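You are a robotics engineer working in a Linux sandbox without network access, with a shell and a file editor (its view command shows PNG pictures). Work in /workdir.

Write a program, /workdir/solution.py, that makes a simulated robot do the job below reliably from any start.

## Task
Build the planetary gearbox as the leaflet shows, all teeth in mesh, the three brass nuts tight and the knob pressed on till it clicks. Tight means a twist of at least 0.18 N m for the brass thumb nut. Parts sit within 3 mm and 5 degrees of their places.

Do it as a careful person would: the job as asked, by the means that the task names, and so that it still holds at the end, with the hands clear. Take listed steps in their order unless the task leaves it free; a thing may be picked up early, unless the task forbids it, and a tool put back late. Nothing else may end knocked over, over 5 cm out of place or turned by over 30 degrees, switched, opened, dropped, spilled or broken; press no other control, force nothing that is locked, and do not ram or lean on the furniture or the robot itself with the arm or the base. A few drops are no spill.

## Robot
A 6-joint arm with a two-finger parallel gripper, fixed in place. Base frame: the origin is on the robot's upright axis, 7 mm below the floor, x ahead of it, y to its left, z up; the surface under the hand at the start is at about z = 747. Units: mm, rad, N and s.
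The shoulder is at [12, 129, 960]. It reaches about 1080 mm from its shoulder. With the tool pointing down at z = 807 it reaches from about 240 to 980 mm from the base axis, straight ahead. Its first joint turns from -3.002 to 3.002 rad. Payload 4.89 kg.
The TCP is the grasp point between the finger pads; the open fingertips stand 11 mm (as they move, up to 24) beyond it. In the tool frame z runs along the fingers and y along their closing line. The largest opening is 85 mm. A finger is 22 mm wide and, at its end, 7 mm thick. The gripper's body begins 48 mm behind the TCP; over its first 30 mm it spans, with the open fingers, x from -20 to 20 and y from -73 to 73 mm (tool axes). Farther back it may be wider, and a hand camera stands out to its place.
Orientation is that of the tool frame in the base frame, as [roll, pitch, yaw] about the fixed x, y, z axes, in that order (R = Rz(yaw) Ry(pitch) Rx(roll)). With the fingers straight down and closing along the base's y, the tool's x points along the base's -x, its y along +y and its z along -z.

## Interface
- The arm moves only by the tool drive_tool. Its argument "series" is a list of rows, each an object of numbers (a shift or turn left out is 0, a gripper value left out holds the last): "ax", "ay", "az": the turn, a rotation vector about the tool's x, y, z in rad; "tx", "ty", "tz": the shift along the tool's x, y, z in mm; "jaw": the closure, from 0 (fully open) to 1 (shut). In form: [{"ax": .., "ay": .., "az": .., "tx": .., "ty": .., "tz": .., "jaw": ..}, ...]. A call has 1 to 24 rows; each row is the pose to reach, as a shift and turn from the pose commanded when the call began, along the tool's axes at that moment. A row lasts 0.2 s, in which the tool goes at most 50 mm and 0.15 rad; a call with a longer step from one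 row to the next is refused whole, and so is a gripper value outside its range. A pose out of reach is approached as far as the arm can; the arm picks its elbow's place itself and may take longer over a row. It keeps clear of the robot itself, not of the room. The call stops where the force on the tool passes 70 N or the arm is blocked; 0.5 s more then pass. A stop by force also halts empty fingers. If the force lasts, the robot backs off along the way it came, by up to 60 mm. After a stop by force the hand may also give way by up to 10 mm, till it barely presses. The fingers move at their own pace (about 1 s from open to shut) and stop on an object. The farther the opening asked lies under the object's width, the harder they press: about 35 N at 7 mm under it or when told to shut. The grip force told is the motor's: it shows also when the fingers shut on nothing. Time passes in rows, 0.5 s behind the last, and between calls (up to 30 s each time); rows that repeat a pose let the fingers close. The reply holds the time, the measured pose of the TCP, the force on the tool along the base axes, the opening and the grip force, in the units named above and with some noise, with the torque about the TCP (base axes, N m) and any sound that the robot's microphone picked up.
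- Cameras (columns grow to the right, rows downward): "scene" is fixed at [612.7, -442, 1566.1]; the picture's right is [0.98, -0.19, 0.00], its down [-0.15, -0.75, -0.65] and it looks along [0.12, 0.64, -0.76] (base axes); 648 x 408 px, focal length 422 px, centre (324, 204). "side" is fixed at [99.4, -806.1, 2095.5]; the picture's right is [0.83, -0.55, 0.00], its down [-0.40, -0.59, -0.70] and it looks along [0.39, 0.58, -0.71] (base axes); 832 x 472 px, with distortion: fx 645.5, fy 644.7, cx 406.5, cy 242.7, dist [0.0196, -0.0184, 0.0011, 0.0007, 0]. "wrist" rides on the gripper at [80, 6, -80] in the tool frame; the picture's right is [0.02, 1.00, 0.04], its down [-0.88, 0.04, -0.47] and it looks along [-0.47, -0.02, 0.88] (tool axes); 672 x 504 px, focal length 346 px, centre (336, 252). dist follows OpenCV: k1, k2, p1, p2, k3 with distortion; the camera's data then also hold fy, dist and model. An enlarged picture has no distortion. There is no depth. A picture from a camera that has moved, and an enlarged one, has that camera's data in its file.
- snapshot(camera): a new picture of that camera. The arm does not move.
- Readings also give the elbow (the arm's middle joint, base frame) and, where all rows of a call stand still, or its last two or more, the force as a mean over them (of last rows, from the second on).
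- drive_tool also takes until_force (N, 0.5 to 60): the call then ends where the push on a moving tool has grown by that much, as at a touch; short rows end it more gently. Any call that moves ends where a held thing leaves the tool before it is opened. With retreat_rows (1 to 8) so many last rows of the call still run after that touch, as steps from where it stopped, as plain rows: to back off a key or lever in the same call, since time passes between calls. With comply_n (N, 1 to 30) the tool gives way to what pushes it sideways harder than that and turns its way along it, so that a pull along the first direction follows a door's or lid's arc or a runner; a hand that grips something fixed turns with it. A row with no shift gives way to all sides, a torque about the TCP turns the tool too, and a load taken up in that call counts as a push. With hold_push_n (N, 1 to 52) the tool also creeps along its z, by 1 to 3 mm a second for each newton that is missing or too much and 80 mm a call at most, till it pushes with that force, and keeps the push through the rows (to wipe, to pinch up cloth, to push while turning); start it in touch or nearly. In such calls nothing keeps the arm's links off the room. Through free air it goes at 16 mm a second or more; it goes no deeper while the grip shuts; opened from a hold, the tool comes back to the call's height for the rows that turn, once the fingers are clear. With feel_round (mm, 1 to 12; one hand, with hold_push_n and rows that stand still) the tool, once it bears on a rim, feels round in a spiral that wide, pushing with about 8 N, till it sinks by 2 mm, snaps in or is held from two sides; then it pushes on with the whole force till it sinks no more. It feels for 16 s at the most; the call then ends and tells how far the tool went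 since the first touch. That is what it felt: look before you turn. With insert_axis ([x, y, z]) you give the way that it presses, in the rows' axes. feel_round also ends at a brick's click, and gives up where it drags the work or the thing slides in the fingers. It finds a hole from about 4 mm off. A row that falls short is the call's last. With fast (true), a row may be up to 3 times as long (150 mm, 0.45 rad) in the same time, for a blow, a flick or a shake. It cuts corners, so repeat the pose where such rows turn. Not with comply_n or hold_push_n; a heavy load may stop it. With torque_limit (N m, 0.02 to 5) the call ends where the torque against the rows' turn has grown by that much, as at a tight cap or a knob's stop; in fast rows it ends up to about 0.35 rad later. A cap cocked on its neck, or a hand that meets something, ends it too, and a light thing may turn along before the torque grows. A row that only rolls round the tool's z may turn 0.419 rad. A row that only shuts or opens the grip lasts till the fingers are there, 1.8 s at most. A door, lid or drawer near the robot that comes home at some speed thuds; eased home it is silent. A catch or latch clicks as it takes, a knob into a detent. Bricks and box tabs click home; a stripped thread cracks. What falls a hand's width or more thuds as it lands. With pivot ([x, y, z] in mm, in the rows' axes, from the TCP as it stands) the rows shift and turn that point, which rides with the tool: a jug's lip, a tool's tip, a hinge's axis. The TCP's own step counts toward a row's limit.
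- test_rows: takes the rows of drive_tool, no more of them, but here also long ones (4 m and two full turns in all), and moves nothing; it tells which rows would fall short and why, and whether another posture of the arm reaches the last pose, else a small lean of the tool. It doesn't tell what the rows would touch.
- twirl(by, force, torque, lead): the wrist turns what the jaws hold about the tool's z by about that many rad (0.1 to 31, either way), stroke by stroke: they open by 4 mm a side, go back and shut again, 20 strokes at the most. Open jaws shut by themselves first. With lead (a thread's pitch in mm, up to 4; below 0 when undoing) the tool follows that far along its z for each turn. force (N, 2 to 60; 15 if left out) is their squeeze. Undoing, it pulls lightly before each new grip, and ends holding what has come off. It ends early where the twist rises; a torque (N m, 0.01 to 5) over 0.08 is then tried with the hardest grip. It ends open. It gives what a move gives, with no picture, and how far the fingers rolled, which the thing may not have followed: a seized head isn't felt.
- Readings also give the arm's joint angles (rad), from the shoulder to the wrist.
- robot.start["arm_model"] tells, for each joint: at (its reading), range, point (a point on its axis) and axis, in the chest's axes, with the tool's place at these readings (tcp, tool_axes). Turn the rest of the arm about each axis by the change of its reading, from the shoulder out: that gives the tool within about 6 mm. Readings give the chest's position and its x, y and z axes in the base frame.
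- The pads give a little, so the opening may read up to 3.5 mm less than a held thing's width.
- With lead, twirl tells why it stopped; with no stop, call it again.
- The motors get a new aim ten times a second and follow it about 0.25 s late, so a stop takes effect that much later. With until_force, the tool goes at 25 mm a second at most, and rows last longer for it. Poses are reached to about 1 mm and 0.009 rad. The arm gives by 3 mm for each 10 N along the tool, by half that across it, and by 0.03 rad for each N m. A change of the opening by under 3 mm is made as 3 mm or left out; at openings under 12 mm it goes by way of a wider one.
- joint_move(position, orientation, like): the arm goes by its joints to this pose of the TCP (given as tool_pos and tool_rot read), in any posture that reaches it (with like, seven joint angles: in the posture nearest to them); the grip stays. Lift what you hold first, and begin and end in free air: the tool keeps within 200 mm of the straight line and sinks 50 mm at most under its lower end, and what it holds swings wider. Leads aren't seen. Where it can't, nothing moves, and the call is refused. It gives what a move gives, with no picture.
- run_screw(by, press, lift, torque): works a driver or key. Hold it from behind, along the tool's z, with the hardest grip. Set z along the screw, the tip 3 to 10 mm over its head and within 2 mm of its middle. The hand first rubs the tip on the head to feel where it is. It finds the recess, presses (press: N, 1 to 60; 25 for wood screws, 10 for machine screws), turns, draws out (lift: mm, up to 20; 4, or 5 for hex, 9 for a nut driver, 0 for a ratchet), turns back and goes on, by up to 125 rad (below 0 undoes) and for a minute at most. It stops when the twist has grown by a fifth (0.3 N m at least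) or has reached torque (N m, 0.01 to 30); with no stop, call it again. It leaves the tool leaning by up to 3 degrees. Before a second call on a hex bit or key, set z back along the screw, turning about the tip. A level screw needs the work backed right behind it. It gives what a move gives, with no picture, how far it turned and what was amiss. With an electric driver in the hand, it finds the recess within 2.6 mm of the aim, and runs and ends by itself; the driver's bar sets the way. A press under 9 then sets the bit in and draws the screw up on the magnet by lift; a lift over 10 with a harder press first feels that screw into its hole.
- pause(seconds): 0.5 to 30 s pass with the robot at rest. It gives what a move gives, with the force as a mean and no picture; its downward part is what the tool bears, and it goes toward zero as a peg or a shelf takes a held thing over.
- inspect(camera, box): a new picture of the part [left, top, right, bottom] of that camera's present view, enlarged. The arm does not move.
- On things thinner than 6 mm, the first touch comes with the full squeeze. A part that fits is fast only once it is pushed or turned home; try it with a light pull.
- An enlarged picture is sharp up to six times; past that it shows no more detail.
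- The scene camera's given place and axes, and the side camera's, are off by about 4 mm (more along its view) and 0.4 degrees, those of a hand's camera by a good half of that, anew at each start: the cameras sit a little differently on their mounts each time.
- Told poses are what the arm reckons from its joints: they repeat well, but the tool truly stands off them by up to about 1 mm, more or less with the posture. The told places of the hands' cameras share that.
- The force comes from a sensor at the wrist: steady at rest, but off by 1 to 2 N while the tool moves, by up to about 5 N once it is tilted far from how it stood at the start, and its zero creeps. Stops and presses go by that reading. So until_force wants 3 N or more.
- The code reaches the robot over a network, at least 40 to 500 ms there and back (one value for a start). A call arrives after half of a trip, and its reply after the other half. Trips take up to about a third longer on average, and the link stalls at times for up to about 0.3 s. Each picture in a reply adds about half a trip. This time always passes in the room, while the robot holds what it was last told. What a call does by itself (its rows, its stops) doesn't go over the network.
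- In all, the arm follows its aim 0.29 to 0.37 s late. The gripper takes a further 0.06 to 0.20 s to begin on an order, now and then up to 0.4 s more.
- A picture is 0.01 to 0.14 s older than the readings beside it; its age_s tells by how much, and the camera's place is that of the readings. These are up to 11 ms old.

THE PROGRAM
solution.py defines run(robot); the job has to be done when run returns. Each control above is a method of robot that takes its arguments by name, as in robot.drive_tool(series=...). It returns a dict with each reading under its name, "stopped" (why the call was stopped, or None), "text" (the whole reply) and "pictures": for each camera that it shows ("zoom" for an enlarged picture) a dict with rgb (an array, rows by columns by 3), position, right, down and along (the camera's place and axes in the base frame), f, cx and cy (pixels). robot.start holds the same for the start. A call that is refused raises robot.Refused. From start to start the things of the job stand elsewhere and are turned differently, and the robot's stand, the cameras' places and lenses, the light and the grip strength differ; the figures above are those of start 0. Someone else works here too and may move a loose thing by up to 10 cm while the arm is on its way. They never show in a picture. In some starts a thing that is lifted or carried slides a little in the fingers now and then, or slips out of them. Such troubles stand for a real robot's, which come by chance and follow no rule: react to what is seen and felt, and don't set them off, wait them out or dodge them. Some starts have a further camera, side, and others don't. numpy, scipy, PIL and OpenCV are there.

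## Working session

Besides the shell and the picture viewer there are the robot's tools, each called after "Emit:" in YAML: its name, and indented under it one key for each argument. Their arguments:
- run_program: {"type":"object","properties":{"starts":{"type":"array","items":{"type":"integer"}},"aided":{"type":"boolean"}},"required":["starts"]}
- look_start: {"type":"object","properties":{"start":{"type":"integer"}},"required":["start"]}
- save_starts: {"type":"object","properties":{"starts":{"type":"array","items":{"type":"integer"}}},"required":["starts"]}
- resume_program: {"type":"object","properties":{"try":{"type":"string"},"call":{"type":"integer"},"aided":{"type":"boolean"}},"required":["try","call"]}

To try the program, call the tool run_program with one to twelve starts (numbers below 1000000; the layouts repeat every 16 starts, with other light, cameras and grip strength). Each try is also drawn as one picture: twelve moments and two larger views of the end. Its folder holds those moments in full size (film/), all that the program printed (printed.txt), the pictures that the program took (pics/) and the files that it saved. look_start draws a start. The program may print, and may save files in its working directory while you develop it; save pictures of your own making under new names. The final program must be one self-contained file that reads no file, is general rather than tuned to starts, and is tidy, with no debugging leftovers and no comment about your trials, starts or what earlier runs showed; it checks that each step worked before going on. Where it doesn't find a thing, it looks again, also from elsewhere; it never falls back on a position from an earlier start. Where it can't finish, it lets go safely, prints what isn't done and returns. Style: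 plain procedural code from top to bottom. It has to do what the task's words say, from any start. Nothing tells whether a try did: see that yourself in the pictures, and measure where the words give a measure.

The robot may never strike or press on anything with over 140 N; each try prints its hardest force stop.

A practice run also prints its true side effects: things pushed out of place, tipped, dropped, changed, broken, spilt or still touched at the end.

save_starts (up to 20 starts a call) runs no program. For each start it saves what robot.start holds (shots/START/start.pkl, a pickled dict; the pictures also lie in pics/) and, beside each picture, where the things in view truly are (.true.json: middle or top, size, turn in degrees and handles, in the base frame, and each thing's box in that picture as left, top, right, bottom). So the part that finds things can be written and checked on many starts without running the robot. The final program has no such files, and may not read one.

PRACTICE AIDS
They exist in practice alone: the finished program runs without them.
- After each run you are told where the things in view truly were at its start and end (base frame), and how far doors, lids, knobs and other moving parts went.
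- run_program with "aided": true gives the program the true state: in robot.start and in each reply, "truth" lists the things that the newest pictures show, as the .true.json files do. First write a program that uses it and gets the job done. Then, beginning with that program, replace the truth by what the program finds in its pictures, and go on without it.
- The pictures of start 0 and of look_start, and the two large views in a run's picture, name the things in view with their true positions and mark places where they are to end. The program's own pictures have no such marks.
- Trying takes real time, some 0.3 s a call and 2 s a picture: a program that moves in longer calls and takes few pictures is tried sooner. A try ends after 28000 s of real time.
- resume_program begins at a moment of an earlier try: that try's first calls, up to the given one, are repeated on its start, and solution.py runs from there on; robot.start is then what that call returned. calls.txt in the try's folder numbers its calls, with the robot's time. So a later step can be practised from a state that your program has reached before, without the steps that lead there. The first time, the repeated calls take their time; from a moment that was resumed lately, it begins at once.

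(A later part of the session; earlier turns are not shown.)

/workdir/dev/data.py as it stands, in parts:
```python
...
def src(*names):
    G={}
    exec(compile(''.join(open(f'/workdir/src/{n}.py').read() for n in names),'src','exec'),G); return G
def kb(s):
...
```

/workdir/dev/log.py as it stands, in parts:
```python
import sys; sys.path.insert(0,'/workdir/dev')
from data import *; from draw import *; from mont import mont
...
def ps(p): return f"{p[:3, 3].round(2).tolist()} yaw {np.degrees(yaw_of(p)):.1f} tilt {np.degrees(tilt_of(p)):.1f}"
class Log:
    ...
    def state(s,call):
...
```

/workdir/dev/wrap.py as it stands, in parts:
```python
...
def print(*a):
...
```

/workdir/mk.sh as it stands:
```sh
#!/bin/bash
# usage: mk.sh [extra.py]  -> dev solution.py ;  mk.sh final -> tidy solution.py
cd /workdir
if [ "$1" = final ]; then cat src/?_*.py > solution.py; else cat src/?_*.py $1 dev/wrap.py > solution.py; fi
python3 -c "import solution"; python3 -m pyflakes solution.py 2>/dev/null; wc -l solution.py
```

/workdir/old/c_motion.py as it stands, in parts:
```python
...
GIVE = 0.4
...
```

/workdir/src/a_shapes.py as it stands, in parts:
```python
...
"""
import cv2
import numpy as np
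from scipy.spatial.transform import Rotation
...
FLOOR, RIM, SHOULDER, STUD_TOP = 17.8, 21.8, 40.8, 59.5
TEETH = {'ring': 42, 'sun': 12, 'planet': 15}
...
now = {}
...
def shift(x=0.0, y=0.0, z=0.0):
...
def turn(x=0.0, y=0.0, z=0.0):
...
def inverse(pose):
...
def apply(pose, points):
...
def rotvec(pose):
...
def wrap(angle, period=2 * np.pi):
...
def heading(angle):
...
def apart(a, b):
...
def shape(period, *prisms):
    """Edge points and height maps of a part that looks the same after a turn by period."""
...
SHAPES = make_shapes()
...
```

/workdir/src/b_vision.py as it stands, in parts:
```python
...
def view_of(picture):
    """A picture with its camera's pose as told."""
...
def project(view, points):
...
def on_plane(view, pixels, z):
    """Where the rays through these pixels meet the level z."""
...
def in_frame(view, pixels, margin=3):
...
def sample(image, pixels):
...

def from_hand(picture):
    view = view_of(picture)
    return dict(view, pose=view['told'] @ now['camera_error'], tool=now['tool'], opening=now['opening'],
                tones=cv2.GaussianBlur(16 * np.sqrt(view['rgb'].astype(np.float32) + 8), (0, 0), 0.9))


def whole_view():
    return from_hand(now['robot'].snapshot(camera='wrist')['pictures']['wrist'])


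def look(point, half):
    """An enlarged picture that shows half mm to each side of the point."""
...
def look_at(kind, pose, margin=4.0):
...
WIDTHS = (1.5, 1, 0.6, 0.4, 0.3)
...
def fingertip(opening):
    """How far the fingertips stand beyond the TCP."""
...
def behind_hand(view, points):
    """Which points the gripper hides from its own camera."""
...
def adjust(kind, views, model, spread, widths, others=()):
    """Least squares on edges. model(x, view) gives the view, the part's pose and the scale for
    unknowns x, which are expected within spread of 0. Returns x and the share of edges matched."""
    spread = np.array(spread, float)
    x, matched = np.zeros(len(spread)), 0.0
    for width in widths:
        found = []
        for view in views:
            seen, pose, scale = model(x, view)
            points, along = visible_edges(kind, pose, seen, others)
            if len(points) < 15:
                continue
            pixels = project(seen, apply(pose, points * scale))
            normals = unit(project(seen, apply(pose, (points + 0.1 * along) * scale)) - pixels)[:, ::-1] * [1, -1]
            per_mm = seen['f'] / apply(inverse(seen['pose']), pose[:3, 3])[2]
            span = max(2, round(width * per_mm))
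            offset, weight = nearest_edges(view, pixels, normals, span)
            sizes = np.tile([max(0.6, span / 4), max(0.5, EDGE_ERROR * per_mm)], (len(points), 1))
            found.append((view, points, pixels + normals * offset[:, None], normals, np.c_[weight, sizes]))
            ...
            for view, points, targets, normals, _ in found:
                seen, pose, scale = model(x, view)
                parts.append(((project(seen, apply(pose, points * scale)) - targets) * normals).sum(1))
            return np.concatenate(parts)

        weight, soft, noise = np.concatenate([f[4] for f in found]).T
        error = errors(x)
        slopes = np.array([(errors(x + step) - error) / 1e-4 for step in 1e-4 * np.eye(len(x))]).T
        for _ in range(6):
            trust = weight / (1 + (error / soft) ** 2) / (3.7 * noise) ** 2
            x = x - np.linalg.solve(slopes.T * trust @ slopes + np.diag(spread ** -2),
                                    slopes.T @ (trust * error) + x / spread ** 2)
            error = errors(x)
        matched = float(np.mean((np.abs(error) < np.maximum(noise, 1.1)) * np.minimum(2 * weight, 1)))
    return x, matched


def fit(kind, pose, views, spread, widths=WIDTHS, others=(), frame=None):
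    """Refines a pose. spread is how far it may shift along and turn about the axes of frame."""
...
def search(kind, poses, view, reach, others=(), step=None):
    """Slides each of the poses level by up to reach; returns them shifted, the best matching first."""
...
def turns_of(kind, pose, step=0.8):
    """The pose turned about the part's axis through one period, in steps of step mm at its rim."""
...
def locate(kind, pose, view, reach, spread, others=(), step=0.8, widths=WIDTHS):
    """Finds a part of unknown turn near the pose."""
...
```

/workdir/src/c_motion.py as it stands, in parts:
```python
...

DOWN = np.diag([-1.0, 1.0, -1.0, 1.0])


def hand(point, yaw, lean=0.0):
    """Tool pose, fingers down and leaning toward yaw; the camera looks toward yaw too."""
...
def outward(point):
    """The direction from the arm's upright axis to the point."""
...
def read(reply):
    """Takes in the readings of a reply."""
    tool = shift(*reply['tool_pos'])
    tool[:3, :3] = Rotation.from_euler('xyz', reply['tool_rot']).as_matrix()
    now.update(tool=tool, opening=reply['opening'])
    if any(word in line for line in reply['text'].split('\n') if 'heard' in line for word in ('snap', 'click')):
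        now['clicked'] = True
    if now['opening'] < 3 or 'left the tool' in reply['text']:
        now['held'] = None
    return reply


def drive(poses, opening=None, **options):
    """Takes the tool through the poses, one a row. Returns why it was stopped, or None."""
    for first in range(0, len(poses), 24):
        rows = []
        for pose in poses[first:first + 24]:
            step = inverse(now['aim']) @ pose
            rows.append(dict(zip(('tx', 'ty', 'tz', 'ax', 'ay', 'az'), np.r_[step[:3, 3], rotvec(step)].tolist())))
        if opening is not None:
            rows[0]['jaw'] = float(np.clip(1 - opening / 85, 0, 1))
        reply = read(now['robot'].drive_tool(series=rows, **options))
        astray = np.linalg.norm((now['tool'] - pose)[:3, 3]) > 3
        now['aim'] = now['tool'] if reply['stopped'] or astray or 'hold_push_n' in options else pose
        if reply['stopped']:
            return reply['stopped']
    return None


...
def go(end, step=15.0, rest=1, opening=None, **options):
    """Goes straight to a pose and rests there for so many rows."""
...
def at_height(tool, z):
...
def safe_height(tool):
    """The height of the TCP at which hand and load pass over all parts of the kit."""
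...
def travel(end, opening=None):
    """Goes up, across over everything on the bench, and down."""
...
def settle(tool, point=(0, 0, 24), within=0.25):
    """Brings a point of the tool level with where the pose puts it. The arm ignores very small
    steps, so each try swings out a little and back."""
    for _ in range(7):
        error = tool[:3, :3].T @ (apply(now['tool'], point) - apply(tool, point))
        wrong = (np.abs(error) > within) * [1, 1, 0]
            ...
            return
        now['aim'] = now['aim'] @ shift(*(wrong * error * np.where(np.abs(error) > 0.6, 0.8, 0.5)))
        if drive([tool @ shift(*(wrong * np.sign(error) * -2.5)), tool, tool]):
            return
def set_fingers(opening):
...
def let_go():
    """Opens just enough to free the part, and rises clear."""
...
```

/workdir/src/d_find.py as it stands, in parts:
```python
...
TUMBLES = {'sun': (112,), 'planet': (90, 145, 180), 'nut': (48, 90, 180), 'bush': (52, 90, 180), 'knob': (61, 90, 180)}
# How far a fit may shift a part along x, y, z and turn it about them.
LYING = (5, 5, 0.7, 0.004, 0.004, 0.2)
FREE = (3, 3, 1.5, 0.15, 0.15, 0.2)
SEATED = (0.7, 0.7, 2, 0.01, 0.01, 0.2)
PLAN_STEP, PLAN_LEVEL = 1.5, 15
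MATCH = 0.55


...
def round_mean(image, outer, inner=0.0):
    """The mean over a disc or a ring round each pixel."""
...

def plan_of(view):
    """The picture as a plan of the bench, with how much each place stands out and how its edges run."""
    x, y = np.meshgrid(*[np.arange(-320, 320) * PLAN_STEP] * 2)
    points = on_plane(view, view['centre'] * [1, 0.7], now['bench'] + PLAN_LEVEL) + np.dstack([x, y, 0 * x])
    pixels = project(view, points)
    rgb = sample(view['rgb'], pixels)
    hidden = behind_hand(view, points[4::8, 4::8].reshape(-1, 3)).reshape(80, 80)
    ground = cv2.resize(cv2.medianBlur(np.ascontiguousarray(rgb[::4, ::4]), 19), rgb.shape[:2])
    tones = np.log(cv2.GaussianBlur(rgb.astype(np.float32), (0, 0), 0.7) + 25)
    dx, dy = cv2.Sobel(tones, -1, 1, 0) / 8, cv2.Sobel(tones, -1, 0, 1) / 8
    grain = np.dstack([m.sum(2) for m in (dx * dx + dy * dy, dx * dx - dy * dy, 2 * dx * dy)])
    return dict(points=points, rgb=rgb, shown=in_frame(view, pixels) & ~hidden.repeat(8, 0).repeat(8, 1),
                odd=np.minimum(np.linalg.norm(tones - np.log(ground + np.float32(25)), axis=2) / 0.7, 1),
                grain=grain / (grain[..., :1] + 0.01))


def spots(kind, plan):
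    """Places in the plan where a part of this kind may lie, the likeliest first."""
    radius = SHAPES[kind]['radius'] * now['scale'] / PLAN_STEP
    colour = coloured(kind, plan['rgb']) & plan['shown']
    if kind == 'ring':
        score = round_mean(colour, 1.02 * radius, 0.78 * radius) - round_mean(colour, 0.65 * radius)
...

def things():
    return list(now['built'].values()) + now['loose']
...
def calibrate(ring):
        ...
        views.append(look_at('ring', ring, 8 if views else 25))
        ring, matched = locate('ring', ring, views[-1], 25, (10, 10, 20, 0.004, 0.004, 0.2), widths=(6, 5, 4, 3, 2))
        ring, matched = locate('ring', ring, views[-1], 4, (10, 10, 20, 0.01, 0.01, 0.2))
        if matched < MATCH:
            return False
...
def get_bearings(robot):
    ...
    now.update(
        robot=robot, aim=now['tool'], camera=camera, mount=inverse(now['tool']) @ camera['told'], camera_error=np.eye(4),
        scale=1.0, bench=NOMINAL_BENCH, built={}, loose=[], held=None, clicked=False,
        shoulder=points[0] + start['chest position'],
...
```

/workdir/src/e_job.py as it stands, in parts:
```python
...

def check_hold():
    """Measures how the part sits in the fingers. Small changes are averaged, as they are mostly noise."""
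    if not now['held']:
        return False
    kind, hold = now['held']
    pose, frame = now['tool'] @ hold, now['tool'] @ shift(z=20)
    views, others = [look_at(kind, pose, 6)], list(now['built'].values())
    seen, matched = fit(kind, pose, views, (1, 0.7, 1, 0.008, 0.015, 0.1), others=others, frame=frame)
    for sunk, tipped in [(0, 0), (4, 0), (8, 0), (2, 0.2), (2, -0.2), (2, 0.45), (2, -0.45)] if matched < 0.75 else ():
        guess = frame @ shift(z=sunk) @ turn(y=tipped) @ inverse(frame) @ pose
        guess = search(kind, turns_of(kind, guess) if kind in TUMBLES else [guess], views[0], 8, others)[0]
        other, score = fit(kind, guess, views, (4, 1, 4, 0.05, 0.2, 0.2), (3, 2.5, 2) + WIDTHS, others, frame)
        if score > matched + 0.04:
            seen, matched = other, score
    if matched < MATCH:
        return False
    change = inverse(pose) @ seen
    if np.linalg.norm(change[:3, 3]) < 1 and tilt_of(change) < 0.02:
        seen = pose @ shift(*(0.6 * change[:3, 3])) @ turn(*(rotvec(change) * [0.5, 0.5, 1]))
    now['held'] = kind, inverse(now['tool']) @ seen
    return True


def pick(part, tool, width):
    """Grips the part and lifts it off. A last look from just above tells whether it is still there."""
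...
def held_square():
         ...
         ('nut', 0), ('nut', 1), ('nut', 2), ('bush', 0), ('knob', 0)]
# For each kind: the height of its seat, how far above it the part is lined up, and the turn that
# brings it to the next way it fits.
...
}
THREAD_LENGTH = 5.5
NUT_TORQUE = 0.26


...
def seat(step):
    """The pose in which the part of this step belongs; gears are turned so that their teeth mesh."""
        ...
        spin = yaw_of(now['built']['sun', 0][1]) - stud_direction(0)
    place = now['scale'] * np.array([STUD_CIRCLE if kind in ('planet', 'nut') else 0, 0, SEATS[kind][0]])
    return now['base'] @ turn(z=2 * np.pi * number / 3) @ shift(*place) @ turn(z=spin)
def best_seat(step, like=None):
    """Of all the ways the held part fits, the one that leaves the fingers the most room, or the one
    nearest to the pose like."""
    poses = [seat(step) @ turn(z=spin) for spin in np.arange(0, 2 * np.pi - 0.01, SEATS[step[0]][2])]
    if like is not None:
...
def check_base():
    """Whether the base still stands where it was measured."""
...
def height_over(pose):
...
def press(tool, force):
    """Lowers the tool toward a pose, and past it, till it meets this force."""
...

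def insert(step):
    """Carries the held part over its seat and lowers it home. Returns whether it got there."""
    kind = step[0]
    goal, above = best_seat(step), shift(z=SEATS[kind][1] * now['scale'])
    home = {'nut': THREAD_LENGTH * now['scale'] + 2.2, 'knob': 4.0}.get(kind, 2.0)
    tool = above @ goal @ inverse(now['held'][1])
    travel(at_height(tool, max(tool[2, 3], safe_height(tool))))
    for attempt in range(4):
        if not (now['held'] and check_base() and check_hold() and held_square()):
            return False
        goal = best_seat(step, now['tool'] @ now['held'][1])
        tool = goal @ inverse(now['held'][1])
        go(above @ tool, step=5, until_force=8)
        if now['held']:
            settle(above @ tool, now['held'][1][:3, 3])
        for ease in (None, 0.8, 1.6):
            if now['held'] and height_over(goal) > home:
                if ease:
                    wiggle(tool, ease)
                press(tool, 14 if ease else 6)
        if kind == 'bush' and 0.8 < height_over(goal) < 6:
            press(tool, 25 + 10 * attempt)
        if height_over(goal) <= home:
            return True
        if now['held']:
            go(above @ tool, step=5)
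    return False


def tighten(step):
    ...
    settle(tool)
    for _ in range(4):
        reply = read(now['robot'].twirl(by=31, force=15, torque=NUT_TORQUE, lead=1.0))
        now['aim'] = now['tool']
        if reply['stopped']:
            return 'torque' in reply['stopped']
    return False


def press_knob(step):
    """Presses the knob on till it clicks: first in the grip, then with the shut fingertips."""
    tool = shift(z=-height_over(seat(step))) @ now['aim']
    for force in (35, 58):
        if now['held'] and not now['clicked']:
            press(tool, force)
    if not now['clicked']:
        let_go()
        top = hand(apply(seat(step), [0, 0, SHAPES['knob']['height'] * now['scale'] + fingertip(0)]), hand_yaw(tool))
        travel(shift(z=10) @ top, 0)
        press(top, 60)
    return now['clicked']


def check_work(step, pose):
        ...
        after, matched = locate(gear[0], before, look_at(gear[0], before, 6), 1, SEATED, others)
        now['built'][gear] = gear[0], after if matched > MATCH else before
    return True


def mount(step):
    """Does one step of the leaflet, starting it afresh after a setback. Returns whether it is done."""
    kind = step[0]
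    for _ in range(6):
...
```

```bash
cd /workdir && python3 - <<'EOF'
def sub(p,*pairs):
    p='/workdir/src/'+p; s=open(p).read()
    for a,b in zip(pairs[::2],pairs[1::2]):
        assert s.count(a)==1,(s.count(a),a); s=s.replace(a,b)
    open(p,'w').write(s)
open('/workdir/dev/ed.py','w').write('''def sub(p,*pairs):
    p='/workdir/src/'+p; s=open(p).read()
    for a,b in zip(pairs[::2],pairs[1::2]):
        assert s.count(a)==1,(s.count(a),a); s=s.replace(a,b)
    open(p,'w').write(s)
def func(p,name,text):
    import re
    p='/workdir/src/'+p; s=open(p).read(); a=s.index('\\ndef '+name+'(')+1
    m=re.search(r'\\n\\n\\n',s[a:]); b=a+m.start()+1 if m else len(s)
    open(p,'w').write(s[:a]+text.lstrip('\\n')+s[b:] if text else s[:a]+s[b+2:])
''')
import sys; sys.path.insert(0,'/workdir/dev')
from ed import *
func('b_vision.py','from_hand','''
def from_hand(picture):
    """A picture of the hand camera. Its pose is steadier than the readings, so it also tells the tool's."""
    view = view_of(picture)
    now['mounts'].append(inverse(now['reading']) @ view['told'])
    now['mount'] = np.mean(now['mounts'], axis=0)
    now['tool'] = view['told'] @ inverse(now['mount'])
    return dict(view, pose=view['told'] @ now['camera_error'], tool=now['tool'], opening=now['opening'],
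                tones=cv2.GaussianBlur(16 * np.sqrt(view['rgb'].astype(np.float32) + 8), (0, 0), 0.9))
''')
sub('c_motion.py',"now.update(tool=tool, opening=reply['opening'])","now.update(tool=tool, reading=tool, opening=reply['opening'], push=reply['contact_force'][2])",
"DOWN = np.diag([-1.0, 1.0, -1.0, 1.0])\n","DOWN = np.diag([-1.0, 1.0, -1.0, 1.0])\n# How far the arm gives way along the tool, in mm for each newton.\nGIVE = 0.42\n",
'''        astray = np.linalg.norm((now['tool'] - pose)[:3, 3]) > 3
        now['aim'] = now['tool'] if reply['stopped'] or astray or 'hold_push_n' in options else pose
        if reply['stopped']:
            return reply['stopped']
''','''        if reply['stopped']:
            now['aim'] = now['tool']
            return reply['stopped']
        # Rows count from the commanded pose, so the estimate of it is kept in step with the readings.
        error = inverse(pose) @ shift(z=-GIVE * now['push'] * (abs(now['push']) > 5)) @ now['tool']
        share = 1.0 if np.linalg.norm(error[:3, 3]) > 2 else 0.4
        now['aim'] = pose @ shift(*share * error[:3, 3]) @ turn(*0.3 * rotvec(error))
''',
'''        now['aim'] = now['aim'] @ shift(*(wrong * error * np.where(np.abs(error) > 0.6, 0.8, 0.5)))
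''','')
sub('d_find.py',"LYING = (5, 5, 0.7, 0.004, 0.004, 0.2)","LYING = (5, 5, 0.3, 0.003, 0.003, 0.2)",
"robot=robot, aim=now['tool'], camera=camera, mount=inverse(now['tool']) @ camera['told'], camera_error=np.eye(4),\n        scale=1.0,","robot=robot, aim=now['tool'], camera=camera, mount=inverse(now['tool']) @ camera['told'], mounts=[],\n        camera_error=np.eye(4), scale=1.0,",
'''        ring, matched = locate('ring', ring, views[-1], 25, (10, 10, 20, 0.004, 0.004, 0.2), widths=(6, 5, 4, 3, 2))
        ring, matched = locate('ring', ring, views[-1], 4, (10, 10, 20, 0.01, 0.01, 0.2))
''','''        ray = ring[:3, 3] - views[-1]['pose'][:3, 3]
        guesses = search('ring', [shift(*share * ray) @ ring for share in (0, -0.03, 0.03)], views[-1], 25)[:1]
        shares = np.arange(-0.04, 0.041, 0.02) if rings else np.arange(-0.14, 0.141, 0.02)
        ring, matched = max((locate('ring', shift(*share * ray) @ guesses[0], views[-1], 14, (10, 10, 20, 0.01, 0.01, 0.2), step=1.6)
                             for share in shares), key=lambda f: f[1])
''')
func('d_find.py','plan_of','''
def plan_of(view):
    """The picture as a plan of the bench: how much each place stands out, how its edges run, and
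    whether it is bare wood."""
    x, y = np.meshgrid(*[np.arange(-320, 320) * PLAN_STEP] * 2)
    points = on_plane(view, view['centre'] * [1, 0.7], now['bench'] + PLAN_LEVEL) + np.dstack([x, y, 0 * x])
    pixels = project(view, points)
    rgb = sample(view['rgb'], pixels)
    hidden = behind_hand(view, points[4::8, 4::8].reshape(-1, 3)).reshape(80, 80)
    shown = in_frame(view, pixels) & ~hidden.repeat(8, 0).repeat(8, 1)
    smooth = cv2.GaussianBlur(rgb.astype(np.float32), (0, 0), 0.7)
    ground = cv2.resize(cv2.medianBlur(np.ascontiguousarray(rgb[::4, ::4]), 19), rgb.shape[:2])
    tones = np.log(smooth + 25)
    odd = np.minimum(np.linalg.norm(tones - np.log(ground + np.float32(25)), axis=2) / 0.7, 1)
    dx, dy = cv2.Sobel(tones, -1, 1, 0) / 8, cv2.Sobel(tones, -1, 0, 1) / 8
    grain = np.dstack([m.sum(2) for m in (dx * dx + dy * dy, dx * dx - dy * dy, 2 * dx * dy)])
    hue, depth, light = cv2.split(cv2.cvtColor(smooth, cv2.COLOR_RGB2HSV))
    warm = shown & (np.abs(wrap(hue - 35, 360)) < 40) & (light > 40)
    bare = warm & (depth > 0.62 * np.percentile(np.r_[depth[warm], 0], 70)) & (odd < 0.65)
    return dict(points=points, rgb=rgb, shown=shown, odd=odd, bare=bare, grain=grain / (grain[..., :1] + 0.01))
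''')
sub('d_find.py','''    found = []
    for point in plan['points'][peaks][np.argsort(-score[peaks])]:
        if all(apart(point, other) > radius * PLAN_STEP for other in found):
            found.append(point)
''','''    # Unlike the leaflet's drawings, a real part has wood round it, or lies on the work.
    on_wood = round_mean(plan['bare'] - 0.35 * plan['shown'], radius + 18, radius + 4) > 0
    found = []
    for k in np.argsort(-score[peaks]):
        point = plan['points'][peaks][k]
        if (on_wood[peaks][k] or on_work(point)) and apart(point, now['shoulder']) < FARTHEST \\
                and all(apart(point, other) > radius * PLAN_STEP for other in found):
            found.append(point)
''',
"def things():",'''def on_work(point):
    return 'base' in now['built'] and apart(point, now['base'][:3, 3]) < 125 * now['scale']


def things():''',"MATCH = 0.55\n","FARTHEST = 1120\nMATCH = 0.55\n")
sub('e_job.py',"THREAD_LENGTH = 5.5\nNUT_TORQUE = 0.26\n","# The twist that the nuts are given, and the least that counts as tight, in N m.\nNUT_TORQUE, TIGHT = 0.26, 0.19\n",
'''            return 'torque' in reply['stopped']
''','''            slipped_at = re.search(r'([0-9.]+) N m', reply['stopped'])
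            if 'rose to the torque' in reply['stopped'] or slipped_at and float(slipped_at[1]) >= TIGHT:
                return True
''',"    for _ in range(4):\n        reply = read(now['robot'].twirl","    for _ in range(6):\n        reply = read(now['robot'].twirl")
sub('a_shapes.py',"import cv2\n","import re\n\nimport cv2\n")
func('e_job.py','check_hold','''
def check_hold():
    """Measures how the part sits in the fingers. One picture tells little about its distance, so
    the part is taken to sit as deep as before unless it has plainly slid."""
    if not now['held']:
        return False
    kind, hold = now['held']
    views, others = [look_at(kind, now['tool'] @ hold, 8)], list(now['built'].values())
    pose, frame = now['tool'] @ hold, now['tool'] @ shift(z=20)
    seen, matched = fit(kind, pose, views, (1, 1, 0.15, 0.003, 0.006, 0.1), others=others, frame=frame)
    change = inverse(pose) @ seen
    if matched > 0.7 and np.linalg.norm(change[:3, 3]) < 0.9:
        seen = pose @ shift(*0.7 * change[:3, 3]) @ turn(*rotvec(change))
    else:
        for sunk, tipped in (0, 0), (4, 0), (8, 0), (2, 0.2), (2, -0.2), (2, 0.45), (2, -0.45):
            guess = frame @ shift(z=sunk) @ turn(y=tipped) @ inverse(frame) @ pose
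            guess = search(kind, turns_of(kind, guess) if kind in TUMBLES else [guess], views[0], 8, others)[0]
            other, score = fit(kind, guess, views, (4, 1, 4, 0.01, 0.2, 0.2), (3, 2.5, 2) + WIDTHS, others, frame)
            if score > matched + 0.04:
                seen, matched = other, score
    if matched > MATCH:
        now['held'] = kind, inverse(now['tool']) @ seen
    return matched > MATCH
''')
func('e_job.py','insert','''
def insert(step):
    """Carries the held part over its seat and lowers it home. Returns whether it got there."""
    kind = step[0]
    goal, above = best_seat(step), shift(z=(SEATS[kind]['meets'] + 4.5) * now['scale'])
    home = SEATS[kind]['home'] * now['scale']
    tool = above @ goal @ inverse(now['held'][1])
    travel(at_height(tool, max(tool[2, 3], safe_height(tool))))
    for _ in range(4):
        if not (now['held'] and check_base() and check_hold() and held_square()):
            return False
        goal = best_seat(step, now['tool'] @ now['held'][1])
        tool = goal @ inverse(now['held'][1])
        go(above @ tool, step=5, until_force=8)
        if now['held']:
            settle(above @ tool, now['held'][1][:3, 3])
        if now['held']:
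            press(tool, 6)
        for size in (0.7, 1.0, 1.7):
            threaded = height_over(goal) < (SEATS[kind]['meets'] - 2) * now['scale']
            if now['held'] and height_over(goal) > home:
                wiggle(tool, min(size, 1.0) if threaded else size, 0.045 * size)
        if height_over(goal) <= home:
            return True
        if now['held']:
            go(above @ tool, step=4, until_force=12)
    return False
''')
func('e_job.py','wiggle','''
def wiggle(tool, radius, rock):
    """Keeps a light push on the held part while it circles and rocks a little about its axis."""
    level = at_height(tool, now['aim'][2, 3])
    axis = shift(*(level @ now['held'][1])[:3, 3])
    rock *= min(1, 22 / SHAPES[now['held'][0]]['radius'])
    poses = [shift(*radius * heading(a)) @ axis @ turn(z=rock * np.sin(1.5 * a)) @ inverse(axis) @ level
             for a in np.linspace(0, 4 * np.pi, 20)]
    drive(poses + [level] * 3, hold_push_n=7)
''')
func('e_job.py','press_knob','''
def press_knob(step):
    """Lets go of the knob and presses on its top with the shut fingertips till it clicks."""
    let_go()
    top = apply(seat(step), [0, 0, SHAPES['knob']['height'] * now['scale'] + fingertip(0)])
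    tool = hand(top, outward(top))
    travel(shift(z=14) @ tool)
    set_fingers(0)
    for force in (30, 45, 60, 60):
        if not now['clicked']:
            press(tool, force)
    go(shift(z=14) @ tool, step=6)
    return now['clicked']
''')
s=open('/workdir/src/e_job.py').read()
a=s.index("# For each kind: the height of its seat"); b=s.index("# The twist that")
s=s[:a]+'''# For each kind: the level of its seat, how far above that it meets its post or rim, how near to
# the seat it gets by just being lowered, and the turn from one way it fits to the next.
SEATS = {
    'ring': dict(level=FLOOR, meets=4.0, home=2.0, turn=np.pi / 24),
    'sun': dict(level=FLOOR, meets=10.6, home=2.0, turn=2 * np.pi / TEETH['sun']),
    'planet': dict(level=FLOOR, meets=41.7, home=2.0, turn=2 * np.pi / TEETH['planet']),
    'carrier': dict(level=SHOULDER, meets=18.7, home=2.0, turn=2 * np.pi / 3),
    'nut': dict(level=SHOULDER + 8, meets=10.7, home=8.8, turn=np.pi / 12),
    'bush': dict(level=SHOULDER + 2.95, meets=25.0, home=2.0, turn=np.pi / 12),
    'knob': dict(level=FLOOR + 40.55, meets=10.4, home=4.0, turn=np.pi / 3),
}
'''+s[b:]
s=s.replace("SEATS[kind][0]","SEATS[kind]['level']").replace("SEATS[step[0]][2]","SEATS[step[0]]['turn']")
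open('/workdir/src/e_job.py','w').write(s)
sub('e_job.py','''        now['built'][gear] = gear[0], after if matched > MATCH else before
''','''        now['built'][gear] = gear[0], after if matched > MATCH else before
    if kind == 'bush':
        sun = now['built'].pop(('sun', 0))[1]
        views, others = [look(apply(sun, [0, 0, 47 * now['scale']]), 10)], list(now['built'].values())
        hexagons = [fit('sun', sun @ turn(z=spin), views, SEATED, others=others) for spin in (0, np.pi / 6)]
        now['built']['sun', 0] = 'sun', max(hexagons, key=lambda f: f[1])[0]
''')
EOF
cat > tmp/c.py <<'EOF'
import sys; sys.path.insert(0,'/workdir/dev')
from log import *
import time
for run in ('010_start33','010_start41','010_start32','010_start44','009_start13'):
    lg=Log(run); e=[e for e in lg.L if e[0]=='fit'][0]; view=lg.view(e[3][0]); ring=shift(6,-7)@e[2]@turn(z=.06); now['scale']=1
    t=time.time(); ray=ring[:3,3]-view['pose'][:3,3]
    g=search('ring', [shift(*share * ray) @ ring for share in (0, -0.03, 0.03)], view, 25)[0]
    print(run,[round(locate('ring', shift(*share * ray) @ g, view, 14, (10, 10, 20, 0.01, 0.01, 0.2), step=1.6)[1],2) for share in np.arange(-.14,.141,.02)],time.time()-t)
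for run in ('010_start32','010_start40','009_start13'):
    lg=Log(run); e=[e for e in lg.L if e[0]=='fit' and e[10]=='check_work' and e[1]=='bush'][0]; lg.state(e[3][0]+1); view=lg.view(e[3][0])
    sun=now['built'].pop(('sun',0))[1]
    print([(lambda r:(ps(r[0]),round(r[1],2)))(fit('sun', sun @ turn(z=spin), [view], SEATED, others=list(now['built'].values()))) for spin in (0, np.pi / 6)])
EOF
python3 tmp/c.py; ./mk.sh
```

```text
010_start33 [0.24, 0.34, 0.42, 0.29, 0.92, 0.91, 0.92, 0.36, 0.36, 0.32, 0.32, 0.33, 0.24, 0.28, 0.24] 2.8793020248413086
010_start41 [0.22, 0.23, 0.22, 0.22, 0.25, 0.37, 0.44, 0.3, 0.95, 0.95, 0.95, 0.34, 0.36, 0.46, 0.38] 2.707761764526367
010_start32 [0.21, 0.19, 0.26, 0.34, 0.45, 0.43, 0.94, 0.94, 0.94, 0.32, 0.34, 0.35, 0.26, 0.28, 0.28] 2.733001470565796
010_start44 [0.18, 0.22, 0.2, 0.26, 0.44, 0.45, 0.49, 0.94, 0.94, 0.7, 0.34, 0.41, 0.38, 0.32, 0.32] 2.632493734359741
009_start13 [0.2, 0.26, 0.25, 0.25, 0.35, 0.43, 0.41, 0.92, 0.92, 0.92, 0.34, 0.32, 0.36, 0.26, 0.24] 2.638733148574829
[('[781.52, 183.67, 764.65] yaw 15.7 tilt 0.1', 0.89), ('[781.57, 183.68, 764.54] yaw 45.7 tilt 0.1', 0.63)]
[('[699.66, 155.76, 763.79] yaw -16.1 tilt 0.1', 0.84), ('[699.7, 155.77, 763.68] yaw 13.9 tilt 0.0', 0.59)]
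[('[732.43, 171.54, 752.3] yaw -59.5 tilt 0.1', 0.84), ('[732.49, 171.57, 752.17] yaw -29.4 tilt 0.1', 0.58)]
1346 solution.py
```

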